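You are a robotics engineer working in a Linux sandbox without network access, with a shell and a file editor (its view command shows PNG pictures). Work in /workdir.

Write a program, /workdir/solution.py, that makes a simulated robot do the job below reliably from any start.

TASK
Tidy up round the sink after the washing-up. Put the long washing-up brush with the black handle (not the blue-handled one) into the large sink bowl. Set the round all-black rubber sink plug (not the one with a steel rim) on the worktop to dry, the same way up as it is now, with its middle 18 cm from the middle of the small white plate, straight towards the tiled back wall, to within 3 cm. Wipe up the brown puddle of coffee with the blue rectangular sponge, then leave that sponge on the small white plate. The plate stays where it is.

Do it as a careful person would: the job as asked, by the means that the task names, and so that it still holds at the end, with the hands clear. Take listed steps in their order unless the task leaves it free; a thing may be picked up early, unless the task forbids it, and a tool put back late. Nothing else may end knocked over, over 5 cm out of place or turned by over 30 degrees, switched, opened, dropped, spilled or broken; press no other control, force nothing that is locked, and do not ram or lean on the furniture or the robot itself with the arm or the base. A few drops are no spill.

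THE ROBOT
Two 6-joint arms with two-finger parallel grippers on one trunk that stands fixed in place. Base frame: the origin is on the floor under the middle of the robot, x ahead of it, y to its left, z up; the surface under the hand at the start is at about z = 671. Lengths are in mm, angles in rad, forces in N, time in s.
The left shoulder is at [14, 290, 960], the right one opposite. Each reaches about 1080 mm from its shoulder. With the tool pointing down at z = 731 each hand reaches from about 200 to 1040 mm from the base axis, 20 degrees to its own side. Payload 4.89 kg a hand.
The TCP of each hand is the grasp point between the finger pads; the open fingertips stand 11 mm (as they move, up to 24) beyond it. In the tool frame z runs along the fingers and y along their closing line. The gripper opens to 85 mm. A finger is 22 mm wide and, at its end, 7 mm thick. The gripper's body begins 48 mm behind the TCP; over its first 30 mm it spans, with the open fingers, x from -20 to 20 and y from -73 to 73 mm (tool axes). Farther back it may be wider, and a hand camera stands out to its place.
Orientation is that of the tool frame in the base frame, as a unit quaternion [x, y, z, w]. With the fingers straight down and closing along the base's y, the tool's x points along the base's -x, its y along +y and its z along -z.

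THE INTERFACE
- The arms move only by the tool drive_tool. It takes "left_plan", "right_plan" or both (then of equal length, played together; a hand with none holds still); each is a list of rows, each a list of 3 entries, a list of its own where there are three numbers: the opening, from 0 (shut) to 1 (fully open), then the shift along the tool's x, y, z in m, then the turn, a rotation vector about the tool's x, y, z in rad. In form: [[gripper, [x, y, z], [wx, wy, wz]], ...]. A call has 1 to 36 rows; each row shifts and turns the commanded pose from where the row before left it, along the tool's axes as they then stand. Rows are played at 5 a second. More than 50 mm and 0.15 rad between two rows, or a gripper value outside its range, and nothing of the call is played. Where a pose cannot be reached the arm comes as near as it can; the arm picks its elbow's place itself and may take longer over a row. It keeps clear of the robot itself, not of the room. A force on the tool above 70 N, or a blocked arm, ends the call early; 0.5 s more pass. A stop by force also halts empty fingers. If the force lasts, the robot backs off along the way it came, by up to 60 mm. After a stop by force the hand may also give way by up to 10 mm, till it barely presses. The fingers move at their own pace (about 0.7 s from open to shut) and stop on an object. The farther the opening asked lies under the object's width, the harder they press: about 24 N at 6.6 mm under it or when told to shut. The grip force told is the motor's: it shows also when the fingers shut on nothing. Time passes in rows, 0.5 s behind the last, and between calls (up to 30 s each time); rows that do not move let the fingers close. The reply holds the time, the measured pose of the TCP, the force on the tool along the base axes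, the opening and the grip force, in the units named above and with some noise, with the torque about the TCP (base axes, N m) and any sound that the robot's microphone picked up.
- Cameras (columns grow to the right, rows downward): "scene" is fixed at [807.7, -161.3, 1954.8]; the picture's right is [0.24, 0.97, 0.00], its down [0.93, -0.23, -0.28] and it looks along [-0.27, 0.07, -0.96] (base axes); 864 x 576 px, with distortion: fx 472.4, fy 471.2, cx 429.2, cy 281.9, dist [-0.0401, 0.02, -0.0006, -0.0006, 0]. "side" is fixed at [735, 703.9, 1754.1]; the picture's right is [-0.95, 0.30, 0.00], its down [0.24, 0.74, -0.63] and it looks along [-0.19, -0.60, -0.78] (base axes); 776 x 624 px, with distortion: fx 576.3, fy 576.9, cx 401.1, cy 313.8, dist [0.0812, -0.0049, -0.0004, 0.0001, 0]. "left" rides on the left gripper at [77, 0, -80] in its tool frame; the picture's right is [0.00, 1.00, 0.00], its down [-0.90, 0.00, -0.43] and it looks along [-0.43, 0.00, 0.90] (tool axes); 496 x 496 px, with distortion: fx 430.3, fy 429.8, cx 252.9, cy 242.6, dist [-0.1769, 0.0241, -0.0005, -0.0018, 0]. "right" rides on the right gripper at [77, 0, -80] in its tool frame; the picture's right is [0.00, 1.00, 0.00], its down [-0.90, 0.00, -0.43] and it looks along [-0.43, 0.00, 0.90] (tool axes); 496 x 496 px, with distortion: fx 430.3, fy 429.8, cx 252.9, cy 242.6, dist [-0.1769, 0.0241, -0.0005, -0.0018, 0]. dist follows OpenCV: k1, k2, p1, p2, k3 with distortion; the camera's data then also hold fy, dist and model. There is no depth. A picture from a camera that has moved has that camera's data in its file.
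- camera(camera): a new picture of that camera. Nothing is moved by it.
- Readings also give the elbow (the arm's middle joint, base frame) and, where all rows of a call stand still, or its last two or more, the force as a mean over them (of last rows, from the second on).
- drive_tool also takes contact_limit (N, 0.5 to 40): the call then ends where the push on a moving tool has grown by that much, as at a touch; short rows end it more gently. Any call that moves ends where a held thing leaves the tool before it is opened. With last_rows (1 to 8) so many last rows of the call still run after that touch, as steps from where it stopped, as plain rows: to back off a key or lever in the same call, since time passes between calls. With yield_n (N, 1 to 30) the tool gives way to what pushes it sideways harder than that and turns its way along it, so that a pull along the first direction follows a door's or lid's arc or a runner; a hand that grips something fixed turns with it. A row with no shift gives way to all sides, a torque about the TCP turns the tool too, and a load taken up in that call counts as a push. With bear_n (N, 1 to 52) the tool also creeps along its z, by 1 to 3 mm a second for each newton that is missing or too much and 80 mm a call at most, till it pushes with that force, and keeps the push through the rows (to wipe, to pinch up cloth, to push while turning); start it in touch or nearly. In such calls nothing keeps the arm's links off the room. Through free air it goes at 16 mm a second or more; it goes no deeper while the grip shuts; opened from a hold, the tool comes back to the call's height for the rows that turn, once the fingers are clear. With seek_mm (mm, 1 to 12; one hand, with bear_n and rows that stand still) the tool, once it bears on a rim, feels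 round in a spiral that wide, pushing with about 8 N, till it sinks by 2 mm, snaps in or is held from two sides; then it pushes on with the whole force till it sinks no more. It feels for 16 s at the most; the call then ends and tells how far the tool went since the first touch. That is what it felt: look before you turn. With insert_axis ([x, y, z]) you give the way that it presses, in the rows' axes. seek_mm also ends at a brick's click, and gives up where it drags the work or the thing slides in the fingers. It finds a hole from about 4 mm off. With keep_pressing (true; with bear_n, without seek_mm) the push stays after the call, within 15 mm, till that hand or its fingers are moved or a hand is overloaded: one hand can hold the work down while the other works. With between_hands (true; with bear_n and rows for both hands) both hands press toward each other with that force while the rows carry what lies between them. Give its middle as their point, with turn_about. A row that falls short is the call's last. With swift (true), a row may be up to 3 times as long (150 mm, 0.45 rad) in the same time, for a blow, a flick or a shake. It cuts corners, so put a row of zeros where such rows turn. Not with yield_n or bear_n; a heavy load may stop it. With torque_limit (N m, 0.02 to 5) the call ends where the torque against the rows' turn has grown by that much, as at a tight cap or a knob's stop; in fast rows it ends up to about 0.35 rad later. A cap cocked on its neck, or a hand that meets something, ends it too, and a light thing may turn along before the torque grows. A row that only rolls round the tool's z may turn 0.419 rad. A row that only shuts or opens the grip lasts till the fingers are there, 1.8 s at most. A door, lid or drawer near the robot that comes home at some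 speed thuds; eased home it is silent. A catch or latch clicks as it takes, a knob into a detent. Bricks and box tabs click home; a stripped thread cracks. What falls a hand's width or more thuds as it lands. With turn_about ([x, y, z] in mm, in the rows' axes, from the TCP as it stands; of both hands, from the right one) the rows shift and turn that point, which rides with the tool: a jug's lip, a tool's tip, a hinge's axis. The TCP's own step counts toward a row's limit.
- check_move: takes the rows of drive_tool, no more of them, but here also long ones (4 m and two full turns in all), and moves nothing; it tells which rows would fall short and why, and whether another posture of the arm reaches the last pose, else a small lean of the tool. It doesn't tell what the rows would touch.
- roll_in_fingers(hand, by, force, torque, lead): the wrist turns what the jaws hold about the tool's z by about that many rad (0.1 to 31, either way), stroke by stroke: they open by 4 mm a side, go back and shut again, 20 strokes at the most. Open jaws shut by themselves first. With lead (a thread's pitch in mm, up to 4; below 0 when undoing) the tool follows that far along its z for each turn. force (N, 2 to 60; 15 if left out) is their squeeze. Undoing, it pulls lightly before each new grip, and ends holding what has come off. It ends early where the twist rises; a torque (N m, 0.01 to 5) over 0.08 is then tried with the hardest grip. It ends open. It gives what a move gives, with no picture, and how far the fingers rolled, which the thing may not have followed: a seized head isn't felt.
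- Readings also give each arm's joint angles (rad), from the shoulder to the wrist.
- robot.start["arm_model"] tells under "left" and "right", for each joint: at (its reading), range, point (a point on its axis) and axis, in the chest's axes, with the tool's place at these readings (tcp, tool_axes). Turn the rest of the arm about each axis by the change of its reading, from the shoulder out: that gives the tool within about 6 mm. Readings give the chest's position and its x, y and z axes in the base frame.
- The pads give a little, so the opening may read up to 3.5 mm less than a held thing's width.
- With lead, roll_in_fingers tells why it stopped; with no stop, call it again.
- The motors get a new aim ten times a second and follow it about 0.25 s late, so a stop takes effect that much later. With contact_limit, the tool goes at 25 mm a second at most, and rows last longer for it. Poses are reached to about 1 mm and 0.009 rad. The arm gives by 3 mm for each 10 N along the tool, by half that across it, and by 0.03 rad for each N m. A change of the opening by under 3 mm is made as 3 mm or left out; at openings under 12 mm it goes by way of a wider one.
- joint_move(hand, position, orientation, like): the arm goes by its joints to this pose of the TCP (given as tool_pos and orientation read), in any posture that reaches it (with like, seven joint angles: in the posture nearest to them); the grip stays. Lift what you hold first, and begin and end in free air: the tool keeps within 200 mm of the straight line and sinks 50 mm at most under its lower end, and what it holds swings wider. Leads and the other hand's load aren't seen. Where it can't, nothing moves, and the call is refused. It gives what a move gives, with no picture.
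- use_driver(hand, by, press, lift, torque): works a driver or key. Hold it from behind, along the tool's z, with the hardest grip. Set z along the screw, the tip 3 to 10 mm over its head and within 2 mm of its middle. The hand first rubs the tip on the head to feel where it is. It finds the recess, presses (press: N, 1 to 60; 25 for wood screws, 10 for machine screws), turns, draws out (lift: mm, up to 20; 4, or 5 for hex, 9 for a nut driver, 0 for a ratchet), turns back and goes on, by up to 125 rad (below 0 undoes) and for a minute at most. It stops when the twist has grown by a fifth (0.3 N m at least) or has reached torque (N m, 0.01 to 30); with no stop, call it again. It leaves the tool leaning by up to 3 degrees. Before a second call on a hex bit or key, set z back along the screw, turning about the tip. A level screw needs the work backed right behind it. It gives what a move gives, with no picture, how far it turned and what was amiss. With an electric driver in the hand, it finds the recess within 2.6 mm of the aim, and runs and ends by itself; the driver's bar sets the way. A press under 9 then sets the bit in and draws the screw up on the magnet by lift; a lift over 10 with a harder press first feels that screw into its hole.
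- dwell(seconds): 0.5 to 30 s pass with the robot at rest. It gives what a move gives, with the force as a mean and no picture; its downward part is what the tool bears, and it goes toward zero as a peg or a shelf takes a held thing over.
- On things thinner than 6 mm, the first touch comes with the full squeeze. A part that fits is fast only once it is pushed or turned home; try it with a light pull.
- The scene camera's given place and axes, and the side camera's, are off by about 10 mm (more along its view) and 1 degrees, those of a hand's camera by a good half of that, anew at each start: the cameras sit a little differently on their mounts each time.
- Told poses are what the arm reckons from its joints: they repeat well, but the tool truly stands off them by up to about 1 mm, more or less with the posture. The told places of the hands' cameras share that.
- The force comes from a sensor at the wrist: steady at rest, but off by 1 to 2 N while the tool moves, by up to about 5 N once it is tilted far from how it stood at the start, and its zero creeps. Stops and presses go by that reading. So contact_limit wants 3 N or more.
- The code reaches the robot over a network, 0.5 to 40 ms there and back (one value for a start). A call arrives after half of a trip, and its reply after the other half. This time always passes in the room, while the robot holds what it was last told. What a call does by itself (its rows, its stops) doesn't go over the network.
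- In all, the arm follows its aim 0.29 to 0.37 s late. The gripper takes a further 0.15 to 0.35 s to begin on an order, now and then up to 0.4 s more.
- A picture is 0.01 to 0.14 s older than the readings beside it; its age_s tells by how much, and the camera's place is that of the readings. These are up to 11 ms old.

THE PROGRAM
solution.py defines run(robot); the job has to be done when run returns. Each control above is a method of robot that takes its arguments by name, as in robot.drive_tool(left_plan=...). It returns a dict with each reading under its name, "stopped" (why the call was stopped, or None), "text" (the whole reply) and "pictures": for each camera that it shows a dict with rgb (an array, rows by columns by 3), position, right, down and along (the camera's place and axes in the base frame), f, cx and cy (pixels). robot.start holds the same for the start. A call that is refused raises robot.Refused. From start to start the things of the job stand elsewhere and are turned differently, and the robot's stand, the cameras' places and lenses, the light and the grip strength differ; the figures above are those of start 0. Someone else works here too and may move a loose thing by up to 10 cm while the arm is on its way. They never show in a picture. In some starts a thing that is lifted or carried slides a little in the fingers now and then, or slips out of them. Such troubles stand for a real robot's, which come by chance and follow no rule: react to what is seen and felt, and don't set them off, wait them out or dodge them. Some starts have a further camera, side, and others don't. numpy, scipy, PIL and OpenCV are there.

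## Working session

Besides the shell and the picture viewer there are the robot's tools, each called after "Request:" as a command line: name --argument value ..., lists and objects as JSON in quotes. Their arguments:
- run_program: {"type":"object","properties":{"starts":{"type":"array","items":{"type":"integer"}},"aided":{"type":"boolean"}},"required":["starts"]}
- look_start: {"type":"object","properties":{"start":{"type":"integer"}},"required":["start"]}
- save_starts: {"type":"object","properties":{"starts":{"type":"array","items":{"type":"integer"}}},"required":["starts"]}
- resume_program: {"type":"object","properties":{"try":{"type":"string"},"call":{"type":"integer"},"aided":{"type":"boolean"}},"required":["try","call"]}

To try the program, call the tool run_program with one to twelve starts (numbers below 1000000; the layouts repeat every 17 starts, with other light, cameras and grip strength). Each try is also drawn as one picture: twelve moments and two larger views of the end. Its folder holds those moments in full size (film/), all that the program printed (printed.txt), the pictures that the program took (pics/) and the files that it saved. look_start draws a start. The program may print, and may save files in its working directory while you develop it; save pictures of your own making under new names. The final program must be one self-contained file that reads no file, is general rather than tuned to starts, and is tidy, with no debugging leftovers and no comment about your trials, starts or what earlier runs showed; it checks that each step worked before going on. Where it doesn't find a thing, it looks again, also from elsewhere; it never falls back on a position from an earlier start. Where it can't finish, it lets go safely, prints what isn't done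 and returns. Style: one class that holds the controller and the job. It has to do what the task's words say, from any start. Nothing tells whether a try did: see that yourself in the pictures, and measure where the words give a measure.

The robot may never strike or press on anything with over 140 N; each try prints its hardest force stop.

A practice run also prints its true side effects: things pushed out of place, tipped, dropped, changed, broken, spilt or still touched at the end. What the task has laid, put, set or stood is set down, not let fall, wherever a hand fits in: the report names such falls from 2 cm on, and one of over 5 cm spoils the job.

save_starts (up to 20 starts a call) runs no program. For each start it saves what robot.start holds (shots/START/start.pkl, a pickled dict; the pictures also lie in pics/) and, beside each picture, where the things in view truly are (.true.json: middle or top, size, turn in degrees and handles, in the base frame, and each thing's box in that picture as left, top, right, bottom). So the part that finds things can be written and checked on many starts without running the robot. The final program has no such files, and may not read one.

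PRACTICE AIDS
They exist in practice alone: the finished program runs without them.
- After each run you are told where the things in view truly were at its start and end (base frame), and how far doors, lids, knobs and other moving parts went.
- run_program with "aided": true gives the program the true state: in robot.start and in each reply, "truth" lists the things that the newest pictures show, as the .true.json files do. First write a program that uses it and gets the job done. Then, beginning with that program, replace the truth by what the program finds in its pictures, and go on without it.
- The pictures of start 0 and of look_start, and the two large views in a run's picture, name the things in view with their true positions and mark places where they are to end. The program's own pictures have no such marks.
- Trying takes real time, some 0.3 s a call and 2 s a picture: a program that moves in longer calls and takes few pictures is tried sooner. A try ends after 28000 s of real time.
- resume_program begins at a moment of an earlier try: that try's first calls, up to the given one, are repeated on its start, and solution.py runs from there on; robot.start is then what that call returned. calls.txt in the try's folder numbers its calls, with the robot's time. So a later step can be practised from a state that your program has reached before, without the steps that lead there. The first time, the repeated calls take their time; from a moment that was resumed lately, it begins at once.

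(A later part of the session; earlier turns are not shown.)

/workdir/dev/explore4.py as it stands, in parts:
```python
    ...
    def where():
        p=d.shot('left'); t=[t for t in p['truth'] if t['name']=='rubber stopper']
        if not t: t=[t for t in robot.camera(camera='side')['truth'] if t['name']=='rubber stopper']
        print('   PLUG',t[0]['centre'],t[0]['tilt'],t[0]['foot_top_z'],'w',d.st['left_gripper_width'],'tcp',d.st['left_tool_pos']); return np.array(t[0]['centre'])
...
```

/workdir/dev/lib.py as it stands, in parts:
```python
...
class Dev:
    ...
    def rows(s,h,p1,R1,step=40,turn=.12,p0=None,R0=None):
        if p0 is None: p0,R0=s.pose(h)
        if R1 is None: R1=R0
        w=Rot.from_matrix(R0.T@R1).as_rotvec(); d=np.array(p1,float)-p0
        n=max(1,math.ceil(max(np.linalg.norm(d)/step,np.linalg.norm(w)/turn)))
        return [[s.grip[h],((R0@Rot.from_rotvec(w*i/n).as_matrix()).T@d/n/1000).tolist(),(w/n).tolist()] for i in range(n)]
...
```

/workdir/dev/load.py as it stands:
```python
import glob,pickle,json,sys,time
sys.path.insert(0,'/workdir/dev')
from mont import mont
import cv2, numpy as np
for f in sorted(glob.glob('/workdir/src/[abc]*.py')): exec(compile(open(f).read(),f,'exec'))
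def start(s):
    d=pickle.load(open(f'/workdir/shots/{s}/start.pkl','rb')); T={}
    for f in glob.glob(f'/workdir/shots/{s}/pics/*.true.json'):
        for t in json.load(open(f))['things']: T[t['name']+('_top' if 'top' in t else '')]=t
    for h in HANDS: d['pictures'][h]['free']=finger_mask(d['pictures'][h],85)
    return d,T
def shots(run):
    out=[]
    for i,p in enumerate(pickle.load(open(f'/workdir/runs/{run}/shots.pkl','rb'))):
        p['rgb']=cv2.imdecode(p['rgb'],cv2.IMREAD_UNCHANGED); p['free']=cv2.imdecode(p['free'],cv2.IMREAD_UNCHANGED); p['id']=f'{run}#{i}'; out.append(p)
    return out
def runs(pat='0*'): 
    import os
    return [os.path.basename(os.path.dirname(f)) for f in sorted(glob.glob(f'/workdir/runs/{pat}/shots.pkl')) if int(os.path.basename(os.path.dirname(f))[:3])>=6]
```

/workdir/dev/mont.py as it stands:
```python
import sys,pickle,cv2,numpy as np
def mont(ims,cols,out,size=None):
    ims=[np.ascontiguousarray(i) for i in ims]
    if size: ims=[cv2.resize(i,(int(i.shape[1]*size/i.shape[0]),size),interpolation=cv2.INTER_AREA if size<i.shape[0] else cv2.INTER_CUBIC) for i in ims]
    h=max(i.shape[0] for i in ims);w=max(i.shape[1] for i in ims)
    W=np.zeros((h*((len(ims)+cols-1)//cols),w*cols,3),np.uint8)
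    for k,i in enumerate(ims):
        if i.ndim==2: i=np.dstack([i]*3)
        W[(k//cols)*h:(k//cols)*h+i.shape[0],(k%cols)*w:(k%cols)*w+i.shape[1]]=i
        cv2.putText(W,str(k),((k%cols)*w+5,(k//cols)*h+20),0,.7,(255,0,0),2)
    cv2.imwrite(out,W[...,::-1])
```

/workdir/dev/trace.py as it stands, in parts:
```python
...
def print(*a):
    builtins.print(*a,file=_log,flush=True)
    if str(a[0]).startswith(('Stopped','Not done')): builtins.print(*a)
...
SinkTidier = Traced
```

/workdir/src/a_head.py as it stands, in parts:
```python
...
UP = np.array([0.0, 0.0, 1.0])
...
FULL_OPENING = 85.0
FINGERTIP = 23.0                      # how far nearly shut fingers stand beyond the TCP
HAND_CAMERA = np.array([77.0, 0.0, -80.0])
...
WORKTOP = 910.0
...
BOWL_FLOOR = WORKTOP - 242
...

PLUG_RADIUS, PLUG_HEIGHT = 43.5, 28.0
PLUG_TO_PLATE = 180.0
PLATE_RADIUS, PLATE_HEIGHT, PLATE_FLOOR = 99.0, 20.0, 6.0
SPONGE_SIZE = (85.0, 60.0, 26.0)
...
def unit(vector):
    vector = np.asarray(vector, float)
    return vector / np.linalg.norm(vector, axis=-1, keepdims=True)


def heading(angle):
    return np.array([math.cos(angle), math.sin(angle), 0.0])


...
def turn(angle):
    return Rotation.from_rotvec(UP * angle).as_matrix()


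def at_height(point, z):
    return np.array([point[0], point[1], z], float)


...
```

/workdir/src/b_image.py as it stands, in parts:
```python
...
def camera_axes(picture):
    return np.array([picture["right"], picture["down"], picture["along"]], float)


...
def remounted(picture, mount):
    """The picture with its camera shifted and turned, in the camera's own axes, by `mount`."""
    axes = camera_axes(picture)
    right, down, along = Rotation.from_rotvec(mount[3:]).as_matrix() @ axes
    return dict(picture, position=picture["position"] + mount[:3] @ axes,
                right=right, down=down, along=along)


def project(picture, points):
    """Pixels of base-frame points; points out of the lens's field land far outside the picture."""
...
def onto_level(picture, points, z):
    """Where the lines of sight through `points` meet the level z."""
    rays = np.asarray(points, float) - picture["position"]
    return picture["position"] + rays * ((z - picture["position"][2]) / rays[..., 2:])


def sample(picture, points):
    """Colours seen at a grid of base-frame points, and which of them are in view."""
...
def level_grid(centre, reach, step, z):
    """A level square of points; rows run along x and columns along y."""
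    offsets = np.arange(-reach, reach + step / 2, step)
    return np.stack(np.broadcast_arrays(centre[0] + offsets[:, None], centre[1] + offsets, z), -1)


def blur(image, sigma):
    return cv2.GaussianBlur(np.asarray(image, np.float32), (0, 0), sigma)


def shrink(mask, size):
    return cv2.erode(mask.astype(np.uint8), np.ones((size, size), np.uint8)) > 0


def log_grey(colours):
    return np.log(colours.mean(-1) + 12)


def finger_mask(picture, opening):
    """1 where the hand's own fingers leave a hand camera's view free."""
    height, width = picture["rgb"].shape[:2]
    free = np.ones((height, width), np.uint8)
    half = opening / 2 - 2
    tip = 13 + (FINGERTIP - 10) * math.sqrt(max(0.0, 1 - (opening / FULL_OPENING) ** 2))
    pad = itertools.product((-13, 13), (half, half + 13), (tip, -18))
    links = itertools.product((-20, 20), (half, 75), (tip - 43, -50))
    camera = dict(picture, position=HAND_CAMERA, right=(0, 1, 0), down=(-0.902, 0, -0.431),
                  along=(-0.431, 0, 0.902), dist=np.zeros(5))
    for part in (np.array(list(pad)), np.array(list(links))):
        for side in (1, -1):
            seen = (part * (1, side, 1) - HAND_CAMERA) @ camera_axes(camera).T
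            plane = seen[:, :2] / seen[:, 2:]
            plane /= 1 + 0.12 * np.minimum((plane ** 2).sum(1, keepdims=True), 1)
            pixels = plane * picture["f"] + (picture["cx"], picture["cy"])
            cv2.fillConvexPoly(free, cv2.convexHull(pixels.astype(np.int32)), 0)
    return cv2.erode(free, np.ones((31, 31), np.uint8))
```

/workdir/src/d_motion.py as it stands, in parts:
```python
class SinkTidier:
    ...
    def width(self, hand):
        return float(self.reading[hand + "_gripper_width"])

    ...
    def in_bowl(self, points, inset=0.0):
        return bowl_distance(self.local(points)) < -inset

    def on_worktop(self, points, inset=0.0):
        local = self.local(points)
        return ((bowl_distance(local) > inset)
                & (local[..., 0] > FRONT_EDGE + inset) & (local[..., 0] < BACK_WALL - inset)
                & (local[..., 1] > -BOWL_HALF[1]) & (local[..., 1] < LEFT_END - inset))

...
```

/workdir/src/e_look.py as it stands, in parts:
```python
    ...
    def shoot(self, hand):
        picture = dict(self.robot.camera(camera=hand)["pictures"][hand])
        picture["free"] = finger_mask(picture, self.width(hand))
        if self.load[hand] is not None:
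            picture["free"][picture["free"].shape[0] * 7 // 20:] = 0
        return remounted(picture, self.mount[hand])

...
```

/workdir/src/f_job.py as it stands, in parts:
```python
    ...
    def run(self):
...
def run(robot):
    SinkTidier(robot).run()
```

View /workdir/dev/m0.png

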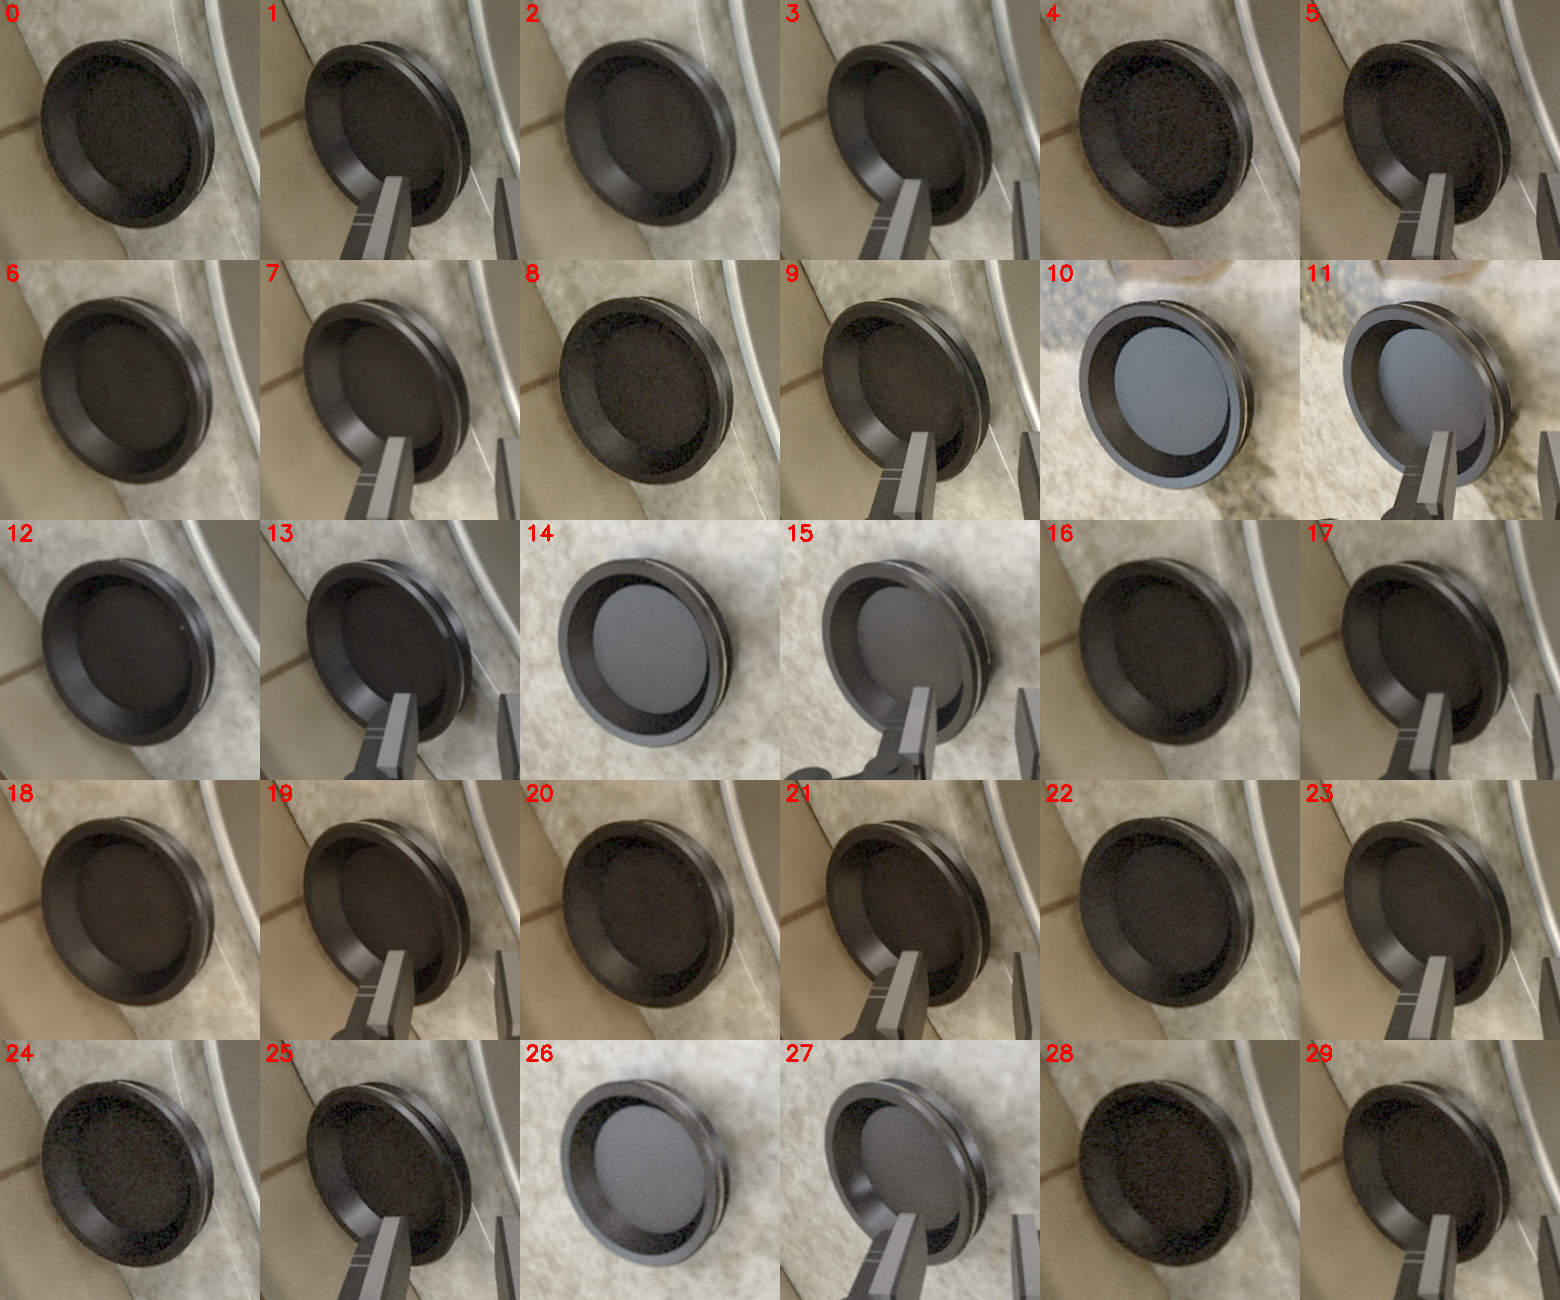

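```bash
cd /workdir && cat > /tmp/v.py <<'E'
exec(open('/workdir/dev/load.py').read())
ims=[]
for r in runs()[:3]:
    S=shots(r)
    for p in S[10:13]:
        t=next((t for t in p['truth'] if t['name']=='dish brush' and 'centre' in t),None)
        R=turn(math.radians(t['yaw']+90)); neck=np.array(t['centre'])+R@[9.4,-60.8,-.4]; ax=R@unit([-.3,.937,.18])
        side=unit(np.cross(ax,neck-p['position']))
        s=np.arange(-120,220,.25); w=np.arange(-22,22,.25)
        g=neck+s[None,:,None]*ax+w[:,None,None]*side
        im=(255*(sample(p,g)[0]/255)**.6).astype(np.uint8)
        for k in range(-120,220,20): im[:6 if k else 30,int((k+120)*4)]=(255,0,0)
        for k in range(-20,21,5): im[int((k+22)*4),::8]=(0,255,0) if k else (255,0,0)
        ims.append(im)
mont(ims,1,'/workdir/dev/m0.png')
E
python /tmp/v.py
```

```text
(no output)
```

View /workdir/dev/m0.png

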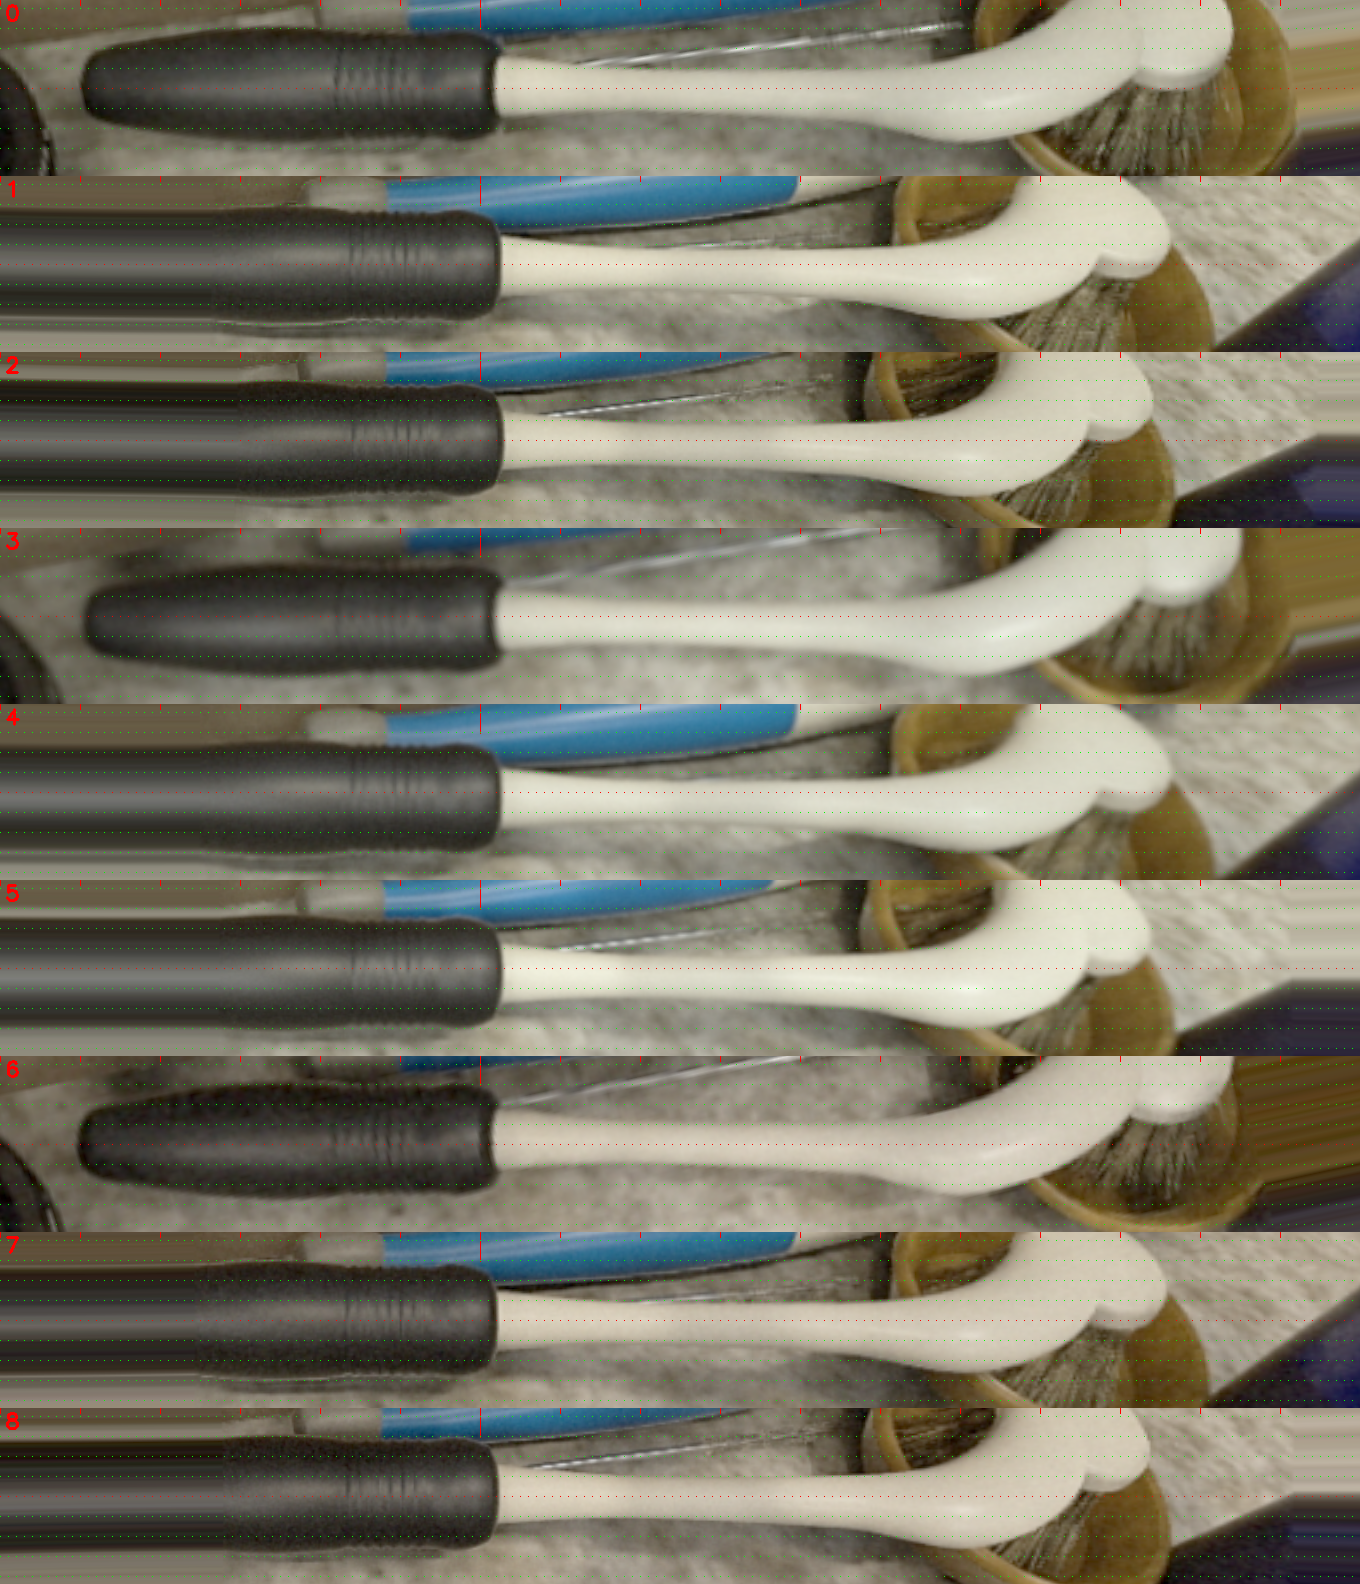

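```bash
cd /workdir && cat > src/c2_things.py <<'E'


# ---------------------------------------------------------------------------- seeing the things
# A thing is a list of convex parts, each with a measure of colour that is higher inside it than
# beside it. Its pose is (x, y, z, yaw, pitch).

def darkness(colours):
    return -log_grey(colours)


def blueness(colours):
    return np.log((colours[..., 2] + 10) / (colours[..., 0] + 10))


def lathe(*profile):
    """Points of an upright round body, from (radius, height) pairs."""
    angles = np.linspace(0, 2 * math.pi, 48, endpoint=False)
    return np.array([radius * heading(angle) + height * UP for radius, height in profile for angle in angles])


def rounded_block(length, width, height, radius):
    corners = lathe((radius, radius / 2), (radius, height - radius / 2), (radius / 2, height))
    return corners + np.sign(corners + 1e-6) * (length / 2 - radius, width / 2 - radius, 0)


BRUSH = [(lathe((5, -103), (8, -99), (10.7, -84), (13, -64), (13.4, -49), (13, -6), (9, 0))[:, ::-1], darkness),
         (lathe((6, 0), (6, 85))[:, ::-1], log_grey)]
PLUG = [(lathe((38, 0), (PLUG_RADIUS, 22), (PLUG_RADIUS, PLUG_HEIGHT)), darkness)]
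PLATE = [(lathe((60, 0), (PLATE_RADIUS, PLATE_HEIGHT)), log_grey)]
SPONGE = [(rounded_block(*SPONGE_SIZE, 6), blueness)]


def placed(points, pose):
    return pose[:3] + points @ Rotation.from_euler("ZY", (pose[3], -pose[4])).as_matrix().T


def outline(picture, body, pose, count=80):
    """Evenly spaced points of a body's outline in a picture, and their outward normals there."""
    pixels = project(picture, placed(body, pose))
    ahead = np.flatnonzero(pixels[:, 0] > -1e4)
    if len(ahead) < 24:
        return np.zeros((0, 3)), np.zeros((0, 2))
    hull = ahead[cv2.convexHull(pixels[ahead].astype(np.float32), returnPoints=False)[:, 0]]
    hull = np.r_[hull, hull[0]]
    steps = np.diff(pixels[hull], axis=0)
    lengths = np.linalg.norm(steps, axis=1)
    marks = np.interp((np.arange(count) + 0.5) / count * lengths.sum(), np.r_[0, lengths.cumsum()],
                      range(len(hull)))
    index = marks.astype(int)
    share = (marks - index)[:, None]
    return (body[hull[index]] * (1 - share) + body[hull[index + 1]] * share,
            unit(steps[index]) @ np.array([[0, -1], [1, 0]]))


def nearest_edges(picture, measure, pixels, normals, reach):
    """How far along each normal the measure falls most steeply, and where that could be seen."""
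    offsets = np.arange(-reach, reach + 0.25, 0.5)
    lines = (pixels[:, None] + offsets[:, None] * normals[:, None]).astype(np.float32)
    fall = -np.gradient(cv2.remap(measure, lines, None, cv2.INTER_LINEAR), axis=1)
    seen = cv2.remap(picture["free"], lines, None, cv2.INTER_NEAREST).all(1)
    return offsets[np.argmax(fall * (1 - 0.4 * (offsets / reach) ** 2), axis=1)], seen


def fit_outline(pictures, thing, guess, slack):
    """The pose near `guess` that fits a thing's outline to the edges in the pictures; `slack`
    tells how far each value may stray. Also, for each part, the share of its outline in view
    and the share of that which lies on an edge."""
    guess, slack = np.asarray(guess, float), np.asarray(slack, float)
    views = [(picture, part, body, blur(measure(picture["rgb"].astype(np.float32)), 1.2))
             for picture in pictures for part, (body, measure) in enumerate(thing)]
    pose = guess
    for reach, tolerance in ((14, 4), (10, 2.5), (6, 1.5), (4, 0.8), (7, None)):
        matches = []
        for picture, part, body, image in views:
            points, normals = outline(picture, body, pose)
            if len(points):
                scale = picture["f"] / np.linalg.norm(pose[:3] - picture["position"])
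                pixels = project(picture, placed(points, pose))
                offsets, seen = nearest_edges(picture, image, pixels, normals, max(reach * scale, 4))
                edges = pixels + offsets[:, None] * normals
                matches.append((picture, part, points[seen], normals[seen] / scale, edges[seen]))

        def misses(trial):
            return [((project(picture, placed(points, trial)) - edges) * normals).sum(1)
                    for picture, _, points, normals, edges in matches]

        if not matches:
            return pose, np.zeros(len(thing)), np.zeros(len(thing))
        if tolerance:
            strayed = least_squares(
                lambda stray: np.concatenate(misses(guess + stray * slack) + [stray]),
                (pose - guess) / slack, loss="cauchy", f_scale=tolerance, max_nfev=12).x
            pose = guess + strayed * slack
    in_view, on_edge = np.zeros(len(thing)), np.zeros(len(thing))
    for match, miss in zip(matches, misses(pose)):
        in_view[match[1]] += len(miss)
        on_edge[match[1]] += (np.abs(miss) < 1.8).sum()
    return pose, in_view / (80 * len(pictures)), on_edge / np.maximum(in_view, 1)


def likely_places(picture, thing, level, yaws, allowed, count=3):
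    """Poses at a level where a thing's plan fits the edges in a picture best."""
    step, reach, size = 4, 400, 112
    centre = onto_level(picture, picture["position"] + picture["along"], level)
    colours, seen = sample(picture, level_grid(centre, reach + size, step, level))
    slopes = []
    for _, measure in thing:
        slope = np.dstack(np.gradient(blur(measure(colours), 1.0), step))
        slopes.append(slope * (shrink(seen, 5) / (np.linalg.norm(slope, axis=2) + 0.01))[..., None])
    scores = []
    for yaw in yaws:
        score = 0.0
        for (body, _), slope in zip(thing, slopes):
            plan = np.zeros((2 * size // step + 1,) * 2, np.float32)
            corners = ((body @ turn(yaw).T)[:, 1::-1] + size) / step * 16
            cv2.fillConvexPoly(plan, cv2.convexHull(corners.astype(np.int32)), 1.0, shift=4)
            edge = np.dstack(np.gradient(blur(plan, 0.8)))
            edge /= np.linalg.norm(edge, axis=2).sum()
            score = score + cv2.matchTemplate(slope.astype(np.float32), edge, cv2.TM_CCORR)
        scores.append(score / len(thing))
    grid = level_grid(centre, reach, step, level)
    best = np.where(allowed(grid), np.max(scores, axis=0), 0)
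    places = []
    while len(places) < count and best.max() > 0.2:
        cell = np.unravel_index(np.argmax(best), best.shape)
        places.append((grid[cell], yaws[np.argmax([score[cell] for score in scores])]))
        best[np.linalg.norm(grid - grid[cell], axis=2) < 30] = 0
    return places


def inside_and_beside(picture, body, pose):
    """Colours seen just inside a body's outline and just outside it."""
    points, normals = outline(picture, body, pose)
    pixels = project(picture, placed(points, pose))
    scale = picture["f"] / np.linalg.norm(pose[:3] - picture["position"])
    bands = []
    for offsets in (np.arange(-12, -2), np.arange(4, 14)):
        lines = (pixels[:, None] + scale * offsets[:, None] * normals[:, None]).astype(np.float32)
        seen = cv2.remap(picture["free"], lines, None, cv2.INTER_NEAREST) > 0
        bands.append(cv2.remap(picture["rgb"], lines, None, cv2.INTER_LINEAR)[seen].astype(float))
    return bands
E
cat > /tmp/t.py <<'E'
exec(open('/workdir/dev/load.py').read())
def tr(p,n): return next((t for t in p['truth'] if t['name']==n and 'centre' in t),None)
data=[]
for r in runs():
    for p in shots(r):
        t=tr(p,'rubber stopper')
        if t and t['tilt']<2 and abs(t['centre'][2]-924)<2 and not p['load']:
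            c=at_height(t['centre'],910); u=project(p,c)
            if (u>60).all() and (u<430).all() and p['why'][1]!='calibrate': data.append((p,c))
print(len(data))
import random; random.seed(0); data=random.sample(data,40)
for prof in [((38,0),(43.5,22),(43.5,28)),((34,0),(43.5,22),(43.5,28)),((34,0),(41,14),(43.5,22),(43.5,28)),((38,0),(41,14),(43.5,22),(43.5,28)),((40,0),(43.5,22),(43.5,28)),((36,0),(43.5,20),(42.5,28)),((36,0),(43,18),(43,28))]:
    T=[(lathe(*prof),darkness)]; E=[];A=[]; t0=time.time()
    for p,c in data:
        pose,v,a=fit_outline([p],T,[*(c+[4,-3,0]),0,0],[50,50,.01,1e-4,1e-4]); E.append(pose[:2]-c[:2]); A.append(a[0])
    E=np.array(E); print(prof,E.mean(0).round(2),E.std(0).round(2),np.abs(E).max().round(1),np.mean(A).round(3),np.min(A).round(2),round((time.time()-t0)/len(data),3))
E
python /tmp/t.py
```

```text
133
((38, 0), (43.5, 22), (43.5, 28)) [-0.92  0.4 ] [1.92 1.69] 7.8 0.648 0.3 0.023
((34, 0), (43.5, 22), (43.5, 28)) [-1.27  0.19] [1.97 1.51] 7.8 0.694 0.3 0.021
((34, 0), (41, 14), (43.5, 22), (43.5, 28)) [-1.18  0.11] [1.97 1.63] 7.8 0.709 0.3 0.021
((38, 0), (41, 14), (43.5, 22), (43.5, 28)) [-0.92  0.4 ] [1.92 1.69] 7.8 0.648 0.3 0.022
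((40, 0), (43.5, 22), (43.5, 28)) [ 1.22 -0.07] [3.9  1.63] 12.5 0.578 0.29 0.024
((36, 0), (43.5, 20), (42.5, 28)) [-0.42  0.12] [1.61 1.43] 7.2 0.715 0.31 0.02
((36, 0), (43, 18), (43, 28)) [-0.64  0.23] [1.72 1.47] 7.5 0.724 0.3 0.021
```

```bash
cd /workdir && cat >> dev/load.py <<'E'
def tr(p,n): return next((t for t in p['truth'] or [] if t['name']==n and 'centre' in t),None)
def draw(p,thing,pose,half=65,label='',mid=(0,0,10),size=260):
    c=placed(np.array([mid],float),pose)[0]
    u=project(p,c); d=np.linalg.norm(c-p['position']); h=max(8,int(half*p['f']/d))
    im=cv2.getRectSubPix(p['rgb'],(2*h+1,2*h+1),tuple(map(float,np.clip(u,0,495)))); im=(255*(im/255.)**0.6).astype(np.uint8); u=np.clip(u,0,495)
    k=size/(2*h+1); im=cv2.resize(im,(size,size),interpolation=cv2.INTER_CUBIC)
    for body,_ in thing:
        for q in project(p,placed(outline(p,body,pose)[0],pose)): cv2.circle(im,tuple(((q-u+h+.5)*k).astype(int).tolist()),1,(0,255,0),-1)
    cv2.putText(im,label,(2,size-6),0,.45,(255,255,0),1); return im
E
cat > /tmp/t.py <<'E'
exec(open('/workdir/dev/load.py').read())
data=[]
for r in runs():
    for p in shots(r):
        t=tr(p,'rubber stopper')
        if t and t['tilt']<2 and abs(t['centre'][2]-924)<2 and not p['load']:
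            c=at_height(t['centre'],910); u=project(p,c)
            if (u>60).all() and (u<430).all() and p['why'][1]!='calibrate': data.append((p,c))
import random; random.seed(0); data=random.sample(data,60)
for name,m in (('log',darkness),('grey',lambda c:-c.mean(-1)),('sqrt',lambda c:-np.sqrt(c.mean(-1)+12))):
  for prof in [((36,0),(43,18),(43,28)),((36,0),(42,18),(42,28)),((34,0),(42.5,20),(42,28))]:
    T=[(lathe(*prof),m)]; E=[];A=[]; ims=[]
    for p,c in data:
        pose,v,a=fit_outline([p],T,[*(c+[4,-3,0]),0,0],[50,50,.01,1e-4,1e-4]); E.append(pose[:2]-c[:2]); A.append(a[0])
        ims.append(draw(p,T,pose,label=f"{a[0]:.2f} {E[-1].round(1)}"))
    E=np.array(E); print(name,prof,E.mean(0).round(2),E.std(0).round(2),np.abs(E).max().round(1),np.mean(A).round(3),np.min(A).round(2))
mont([ims[i] for i in np.argsort(A)[:18]],6,'/workdir/dev/m0.png')
E
python /tmp/t.py
```

```text
log ((36, 0), (43, 18), (43, 28)) [-0.72  0.21] [1.5  1.28] 7.5 0.744 0.3
log ((36, 0), (42, 18), (42, 28)) [-0.39  0.14] [1.17 0.97] 5.7 0.748 0.36
log ((34, 0), (42.5, 20), (42, 28)) [-0.44  0.11] [1.19 1.02] 5.3 0.758 0.35
grey ((36, 0), (43, 18), (43, 28)) [-0.86  0.29] [1.04 1.  ] 4.3 0.805 0.64
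grey ((36, 0), (42, 18), (42, 28)) [-0.41  0.16] [0.95 0.91] 3.6 0.79 0.62
grey ((34, 0), (42.5, 20), (42, 28)) [-0.4   0.09] [1.12 1.05] 5.5 0.794 0.54
sqrt ((36, 0), (43, 18), (43, 28)) [-0.83  0.21] [1.12 1.27] 6.2 0.788 0.34
sqrt ((36, 0), (42, 18), (42, 28)) [-0.45  0.11] [0.95 1.1 ] 4.4 0.781 0.42
sqrt ((34, 0), (42.5, 20), (42, 28)) [-0.47  0.06] [1.13 1.14] 5.5 0.789 0.4
```

View /workdir/dev/m0.png

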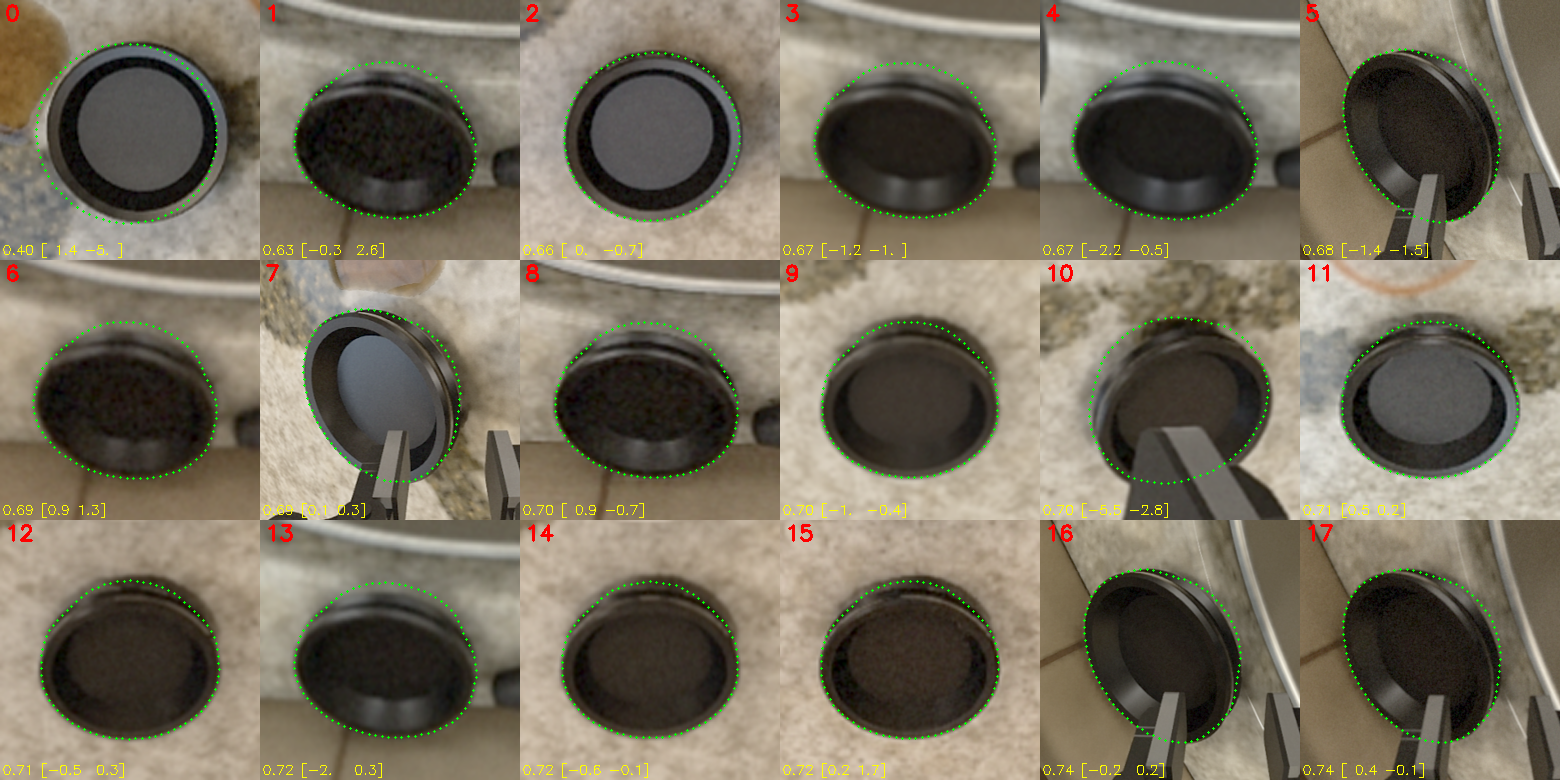

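```bash
cd /workdir && python - <<'E'
s=open('src/c2_things.py').read()
s=s.replace('''def darkness(colours):
    return -log_grey(colours)
''','''def lightness(colours):
    return colours.mean(-1) / 100


def darkness(colours):
    return -lightness(colours)
''').replace("[:, ::-1], log_grey)]","[:, ::-1], lightness)]").replace("PLATE_HEIGHT)), log_grey)]","PLATE_HEIGHT)), lightness)]").replace("lathe((38, 0), (PLUG_RADIUS, 22),","lathe((36, 0), (PLUG_RADIUS, 18),")
open('src/c2_things.py','w').write(s)
s=open('src/a_head.py').read()
s=s.replace("PLUG_RADIUS, PLUG_HEIGHT = 43.5, 28.0","PLUG_RADIUS, PLUG_HEIGHT = 42.5, 28.0")
open('src/a_head.py','w').write(s)
s=open('src/b_image.py').read()
old=s[s.index("def finger_mask"):]
new='''def finger_mask(picture, opening, mount=np.zeros(6)):
    """1 where the hand's own fingers leave a hand camera's view free."""
    free = np.ones(picture["rgb"].shape[:2], np.uint8)
    half = opening / 2 - 2
    tip = 13 + (FINGERTIP - 10) * math.sqrt(max(0.0, 1 - (opening / FULL_OPENING) ** 2))
    pad = itertools.product((-13, 13), (half, half + 13), (tip, -18))
    links = itertools.product((-20, 20), (half, 75), (tip - 43, -50))
    camera = remounted({"position": HAND_CAMERA, "right": (0, 1, 0), "down": (-0.902, 0, -0.431),
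                        "along": (-0.431, 0, 0.902)}, mount)
    for part in (np.array(list(pad)), np.array(list(links))):
        for side in (1, -1):
            seen = (part * (1, side, 1) - camera["position"]) @ camera_axes(camera).T
            plane = seen[:, :2] / seen[:, 2:]
            plane /= 1 + 0.12 * np.minimum((plane ** 2).sum(1, keepdims=True), 1)
            pixels = plane * picture["f"] + (picture["cx"], picture["cy"])
            cv2.fillConvexPoly(free, cv2.convexHull(pixels.astype(np.int32)), 0)
    return cv2.erode(free, np.ones((31, 31), np.uint8))
'''
open('src/b_image.py','w').write(s.replace(old,new))
s=open('src/e_look.py').read()
s=s.replace('picture["free"] = finger_mask(picture, self.width(hand))\n        if self.load','picture["free"] = finger_mask(picture, self.width(hand), self.mount[hand])\n        if self.load')
open('src/e_look.py','w').write(s)
E
cat >> dev/load.py <<'E'
import re,os
_shots=shots
def shots(run):
    S=_shots(run); f=f'/workdir/runs/{run}/trace.txt'
    txt=open(f if os.path.exists(f) else f'/workdir/runs/{run}/printed.txt').read(); M={}
    for h,a,b in re.findall(r"(\w+) mount \[(.*?)\] \[(.*?)\]",txt): M[h]=np.r_[np.array(a.split(),float),np.radians(np.array(b.split(),float))]
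    for p in S:
        p['cal']='calibrate' not in p['why'] and 'survey' not in p['why']
        if p['cal'] and not p['load'] and int(run[:3])<=8: p['free']=finger_mask(p,p['w'],M[p['hand']])
    return S
def tidier(p):
    src=''.join(open(f).read() for f in sorted(glob.glob('/workdir/src/[d-z]*.py')))
    if 'SinkTidier' not in globals(): exec(compile(src,'cls','exec'),globals())
    s=SinkTidier.__new__(SinkTidier); s.bowl=p['bowl']; s.wall_bearing=p['wall']; s.plate=None; s.seen={}; return s
E
cat > /tmp/t.py <<'E'
exec(open('/workdir/dev/load.py').read())
spec={'plug':(PLUG,'rubber stopper',24,[0],[30,30,.01,1e-4,1e-4]),'plate':(PLATE,'side plate',20,[0],[30,30,.01,1e-4,1e-4]),
 'sponge':(SPONGE,'blue sponge',20,np.arange(12)*math.pi/12,[30,30,.01,.5,1e-4]),'brush':(BRUSH,'dish brush',20,np.arange(48)*math.pi/24,[30,30,6,.4,.1])}
name=sys.argv[1]; T,tn,h,yaws,slack=spec[name]; rows=[]; t0=time.time(); n=0
for r in runs()[::int(sys.argv[2])]:
    for p in shots(r):
        if not p['cal'] or p['load']: continue
        s=tidier(p); t=tr(p,tn); n+=1; hit=False
        c=None if t is None else np.array(t['centre'])
        if t and name=='brush': c=c+turn(math.radians(t['yaw']+90))@([9.4,-60.8,-.4])
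        for floor,al in ((WORKTOP,lambda g:s.on_worktop(g,5)),(BOWL_FLOOR,lambda g:s.in_bowl(g,30))):
            if name=='plate' and floor<900: continue
            for pt,yaw in likely_places(p,T,floor+h,yaws,al):
                pose,v,a=fit_outline([p],T,[pt[0],pt[1],floor+(h if name=='brush' else 0),yaw,0],slack)
                if v[0]<0.3: continue
                i,o=inside_and_beside(p,T[0][0],pose)
                if min(len(i),len(o))<10: continue
                ok=c is not None and np.linalg.norm((pose[:3]-c)[:2])<20 and abs(pose[2]-c[2])<50; hit|=ok
                f=dict(v=v[0],a=a[0],a2=a[-1],g=np.percentile(i.mean(1),25)/np.median(o.mean(1)),gi=np.median(i.mean(1)),b=np.median(blueness(i))-np.median(blueness(o)),bi=np.median(blueness(i)))
                rows.append((ok,f,p['id'],None if not ok else (pose[:3]-c),draw(p,T,pose,half=120 if name in('plate','brush') else 75,label=p['id'][-8:]+' '+' '.join(f"{f[k]:.2f}" for k in('v','a','a2','g','b')),size=310)))
        if c is not None and not hit:
            u=project(p,c)
            if (u>50).all() and (u<446).all() and p['free'][int(u[1]),int(u[0])]: print('miss',p['id'],p['why'][0],u.round())
print(n,'pics',round((time.time()-t0)/n,2),'s each')
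for ok in (True,False):
    F=[r[1] for r in rows if r[0]==ok]; print(ok,len(F))
    for k in (F[0] if F else []): print('  ',k,np.percentile([f[k] for f in F],[0,2,10,50,90,98,100]).round(2))
E=np.array([r[3] for r in rows if r[0]]); print('err',E.mean(0).round(1),E.std(0).round(1),np.abs(E-E.mean(0)).max(0).round(1))
G=sorted([r for r in rows if r[0]],key=lambda r:r[1]['a'])[:5]; B=sorted([r for r in rows if not r[0]],key=lambda r:-r[1]['a'])[:10]
mont([r[4] for r in G+B],5,f'/workdir/dev/m_{name}.png')
pickle.dump([r[:4] for r in rows],open(f'/tmp/rows_{name}.pkl','wb'))
E
(python /tmp/t.py plug 1 > /tmp/o1; python /tmp/t.py plate 1 > /tmp/o2;  python /tmp/t.py sponge 1 > /tmp/o3) & python /tmp/t.py brush 1 > /tmp/o4; wait; tail -n 40 /tmp/o[1-4]
```

```text
==> /tmp/o1 <==
miss 008_start10#20 look [427. 265.]
249 pics 0.17 s each
True 124
   v [0.68 0.69 0.71 1.   1.   1.   1.  ]
   a [0.16 0.24 0.7  0.8  0.93 1.   1.  ]
   a2 [0.16 0.24 0.7  0.8  0.93 1.   1.  ]
   g [0.02 0.03 0.03 0.07 0.09 0.11 0.12]
   gi [ 4.    4.33  6.67 10.67 17.9  25.63 29.33]
   b [-0.02 -0.01  0.01  0.09  0.15  0.16  0.19]
   bi [-0.39 -0.35 -0.33 -0.22 -0.13 -0.05  0.  ]
False 806
   v [0.31 0.42 0.68 1.   1.   1.   1.  ]
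   a [0.15 0.25 0.3  0.39 0.55 0.65 0.86]
   a2 [0.15 0.25 0.3  0.39 0.55 0.65 0.86]
   g [0.07 0.13 0.2  0.48 0.8  0.88 0.96]
   gi [ 11.17  27.77  48.75  76.67 131.42 155.48 176.33]
   b [-1.36 -0.46 -0.19 -0.01  0.07  0.34  0.38]
   bi [-1.57 -0.65 -0.44 -0.22  0.02  0.22  0.31]
err [ -1.1   0.3 -14. ] [3.9 1.5 0. ] [18.2 12.9  0. ]

==> /tmp/o2 <==
249 pics 0.08 s each
True 65
   v [0.38 0.42 0.45 1.   1.   1.   1.  ]
   a [0.7  0.72 0.81 1.   1.   1.   1.  ]
   a2 [0.7  0.72 0.81 1.   1.   1.   1.  ]
   g [1.26 1.3  1.35 1.54 1.8  2.14 2.23]
   gi [123.33 136.4  151.27 176.   199.6  213.96 216.67]
   b [0.05 0.06 0.09 0.13 0.16 0.18 0.24]
   bi [-0.24 -0.23 -0.2  -0.11 -0.07 -0.06 -0.05]
False 293
   v [0.45 0.48 0.62 0.91 1.   1.   1.  ]
   a [0.2  0.24 0.28 0.35 0.43 0.48 0.51]
   a2 [0.2  0.24 0.28 0.35 0.43 0.48 0.51]
   g [0.57 0.82 0.9  0.99 1.09 1.2  1.43]
   gi [ 50.33  64.07  78.2  134.83 164.53 178.16 192.67]
   b [-0.13 -0.08 -0.01  0.02  0.07  0.12  0.14]
   bi [-0.53 -0.47 -0.38 -0.23 -0.13 -0.1  -0.08]
err [  0.2  -0.4 -10. ] [0.9 0.7 0. ] [2.2 1.8 0. ]

==> /tmp/o3 <==
249 pics 0.23 s each
True 84
   v [0.56 0.64 0.68 1.   1.   1.   1.  ]
   a [0.5  0.5  0.5  0.51 0.73 0.78 0.81]
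   a2 [0.5  0.5  0.5  0.51 0.73 0.78 0.81]
   g [0.49 0.49 0.51 0.78 0.92 0.95 0.95]
   gi [ 51.33  55.67  61.43  95.   110.   117.37 123.67]
   b [0.26 0.27 0.29 0.38 0.4  0.4  0.41]
   bi [0.05 0.06 0.11 0.2  0.28 0.29 0.29]
False 895
   v [0.38 0.57 0.78 1.   1.   1.   1.  ]
   a [0.18 0.31 0.38 0.48 0.59 0.66 0.85]
   a2 [0.18 0.31 0.38 0.48 0.59 0.66 0.85]
   g [0.05 0.1  0.29 0.86 1.11 1.28 2.54]
   gi [  6.67  12.29  47.4  103.67 163.67 189.41 244.33]
   b [-0.13 -0.01  0.02  0.06  0.27  0.37  1.1 ]
   bi [-0.58 -0.49 -0.38 -0.15  0.17  0.3   0.86]
err [  0.5   0.4 -15. ] [2.  1.7 2.8] [3.8 3.7 4. ]

==> /tmp/o4 <==
miss 007_start3#12 measure_brush [261. 151.]
miss 007_start3#22 pick_sponge [384. 340.]
miss 007_start4#11 measure_brush [187. 135.]
miss 007_start4#12 measure_brush [246. 157.]
miss 007_start5#11 measure_brush [199. 131.]
miss 007_start5#12 measure_brush [261. 149.]
miss 007_start6#25 pick_sponge [365. 333.]
miss 007_start7#11 measure_brush [194. 133.]
miss 008_start10#11 measure_brush [183. 133.]
miss 008_start11#11 measure_brush [186. 117.]
miss 008_start11#12 measure_brush [248. 140.]
miss 008_start12#11 measure_brush [191. 121.]
miss 008_start12#12 measure_brush [255. 139.]
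miss 008_start13#11 measure_brush [179. 131.]
miss 008_start14#11 measure_brush [197. 139.]
miss 008_start15#11 measure_brush [185. 122.]
miss 008_start15#25 pick_sponge [361. 327.]
miss 008_start8#11 measure_brush [196. 135.]
miss 008_start8#22 pick_sponge [384. 333.]
miss 008_start9#11 measure_brush [190. 135.]
miss 008_start9#12 measure_brush [252. 155.]
miss 008_start9#15 measure_brush [190. 134.]
249 pics 1.14 s each
True 87
   v [0.36 0.37 0.4  1.   1.   1.   1.  ]
   a [0.52 0.62 0.69 0.82 0.94 1.   1.  ]
   a2 [0.36 0.4  0.44 0.64 0.96 0.98 1.  ]
   g [0.06 0.06 0.06 0.15 0.23 0.32 0.85]
   gi [ 14.    14.    17.1   24.    43.1   48.09 137.33]
   b [-0.17 -0.16 -0.12  0.04  0.11  0.12  0.13]
   bi [-0.36 -0.33 -0.26 -0.16 -0.04  0.    0.05]
False 1104
   v [0.3  0.4  0.68 1.   1.   1.   1.  ]
   a [0.06 0.24 0.3  0.41 0.57 0.69 0.91]
   a2 [0.17 0.24 0.31 0.45 0.64 0.76 0.97]
   g [0.04 0.08 0.15 0.5  0.83 0.92 2.09]
   gi [  5.     8.68  30.05  57.92 108.33 156.23 185.67]
   b [-1.27 -0.75 -0.23 -0.02  0.07  0.52  1.24]
   bi [-1.58 -0.89 -0.51 -0.28 -0.06  0.31  0.91]
err [-3.3  1.9  7.1] [ 4.4  4.8 12.4] [13.2 14.4 42.8]
```

```bash
cd /workdir && python -c "
import cv2,numpy as np
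cv2.imwrite('dev/m0.png',cv2.resize(np.vstack([cv2.imread(f'dev/m_{n}.png') for n in ('plug','sponge')]),None,fx=.85,fy=.85,interpolation=cv2.INTER_AREA))"
```

```text
(no output)
```

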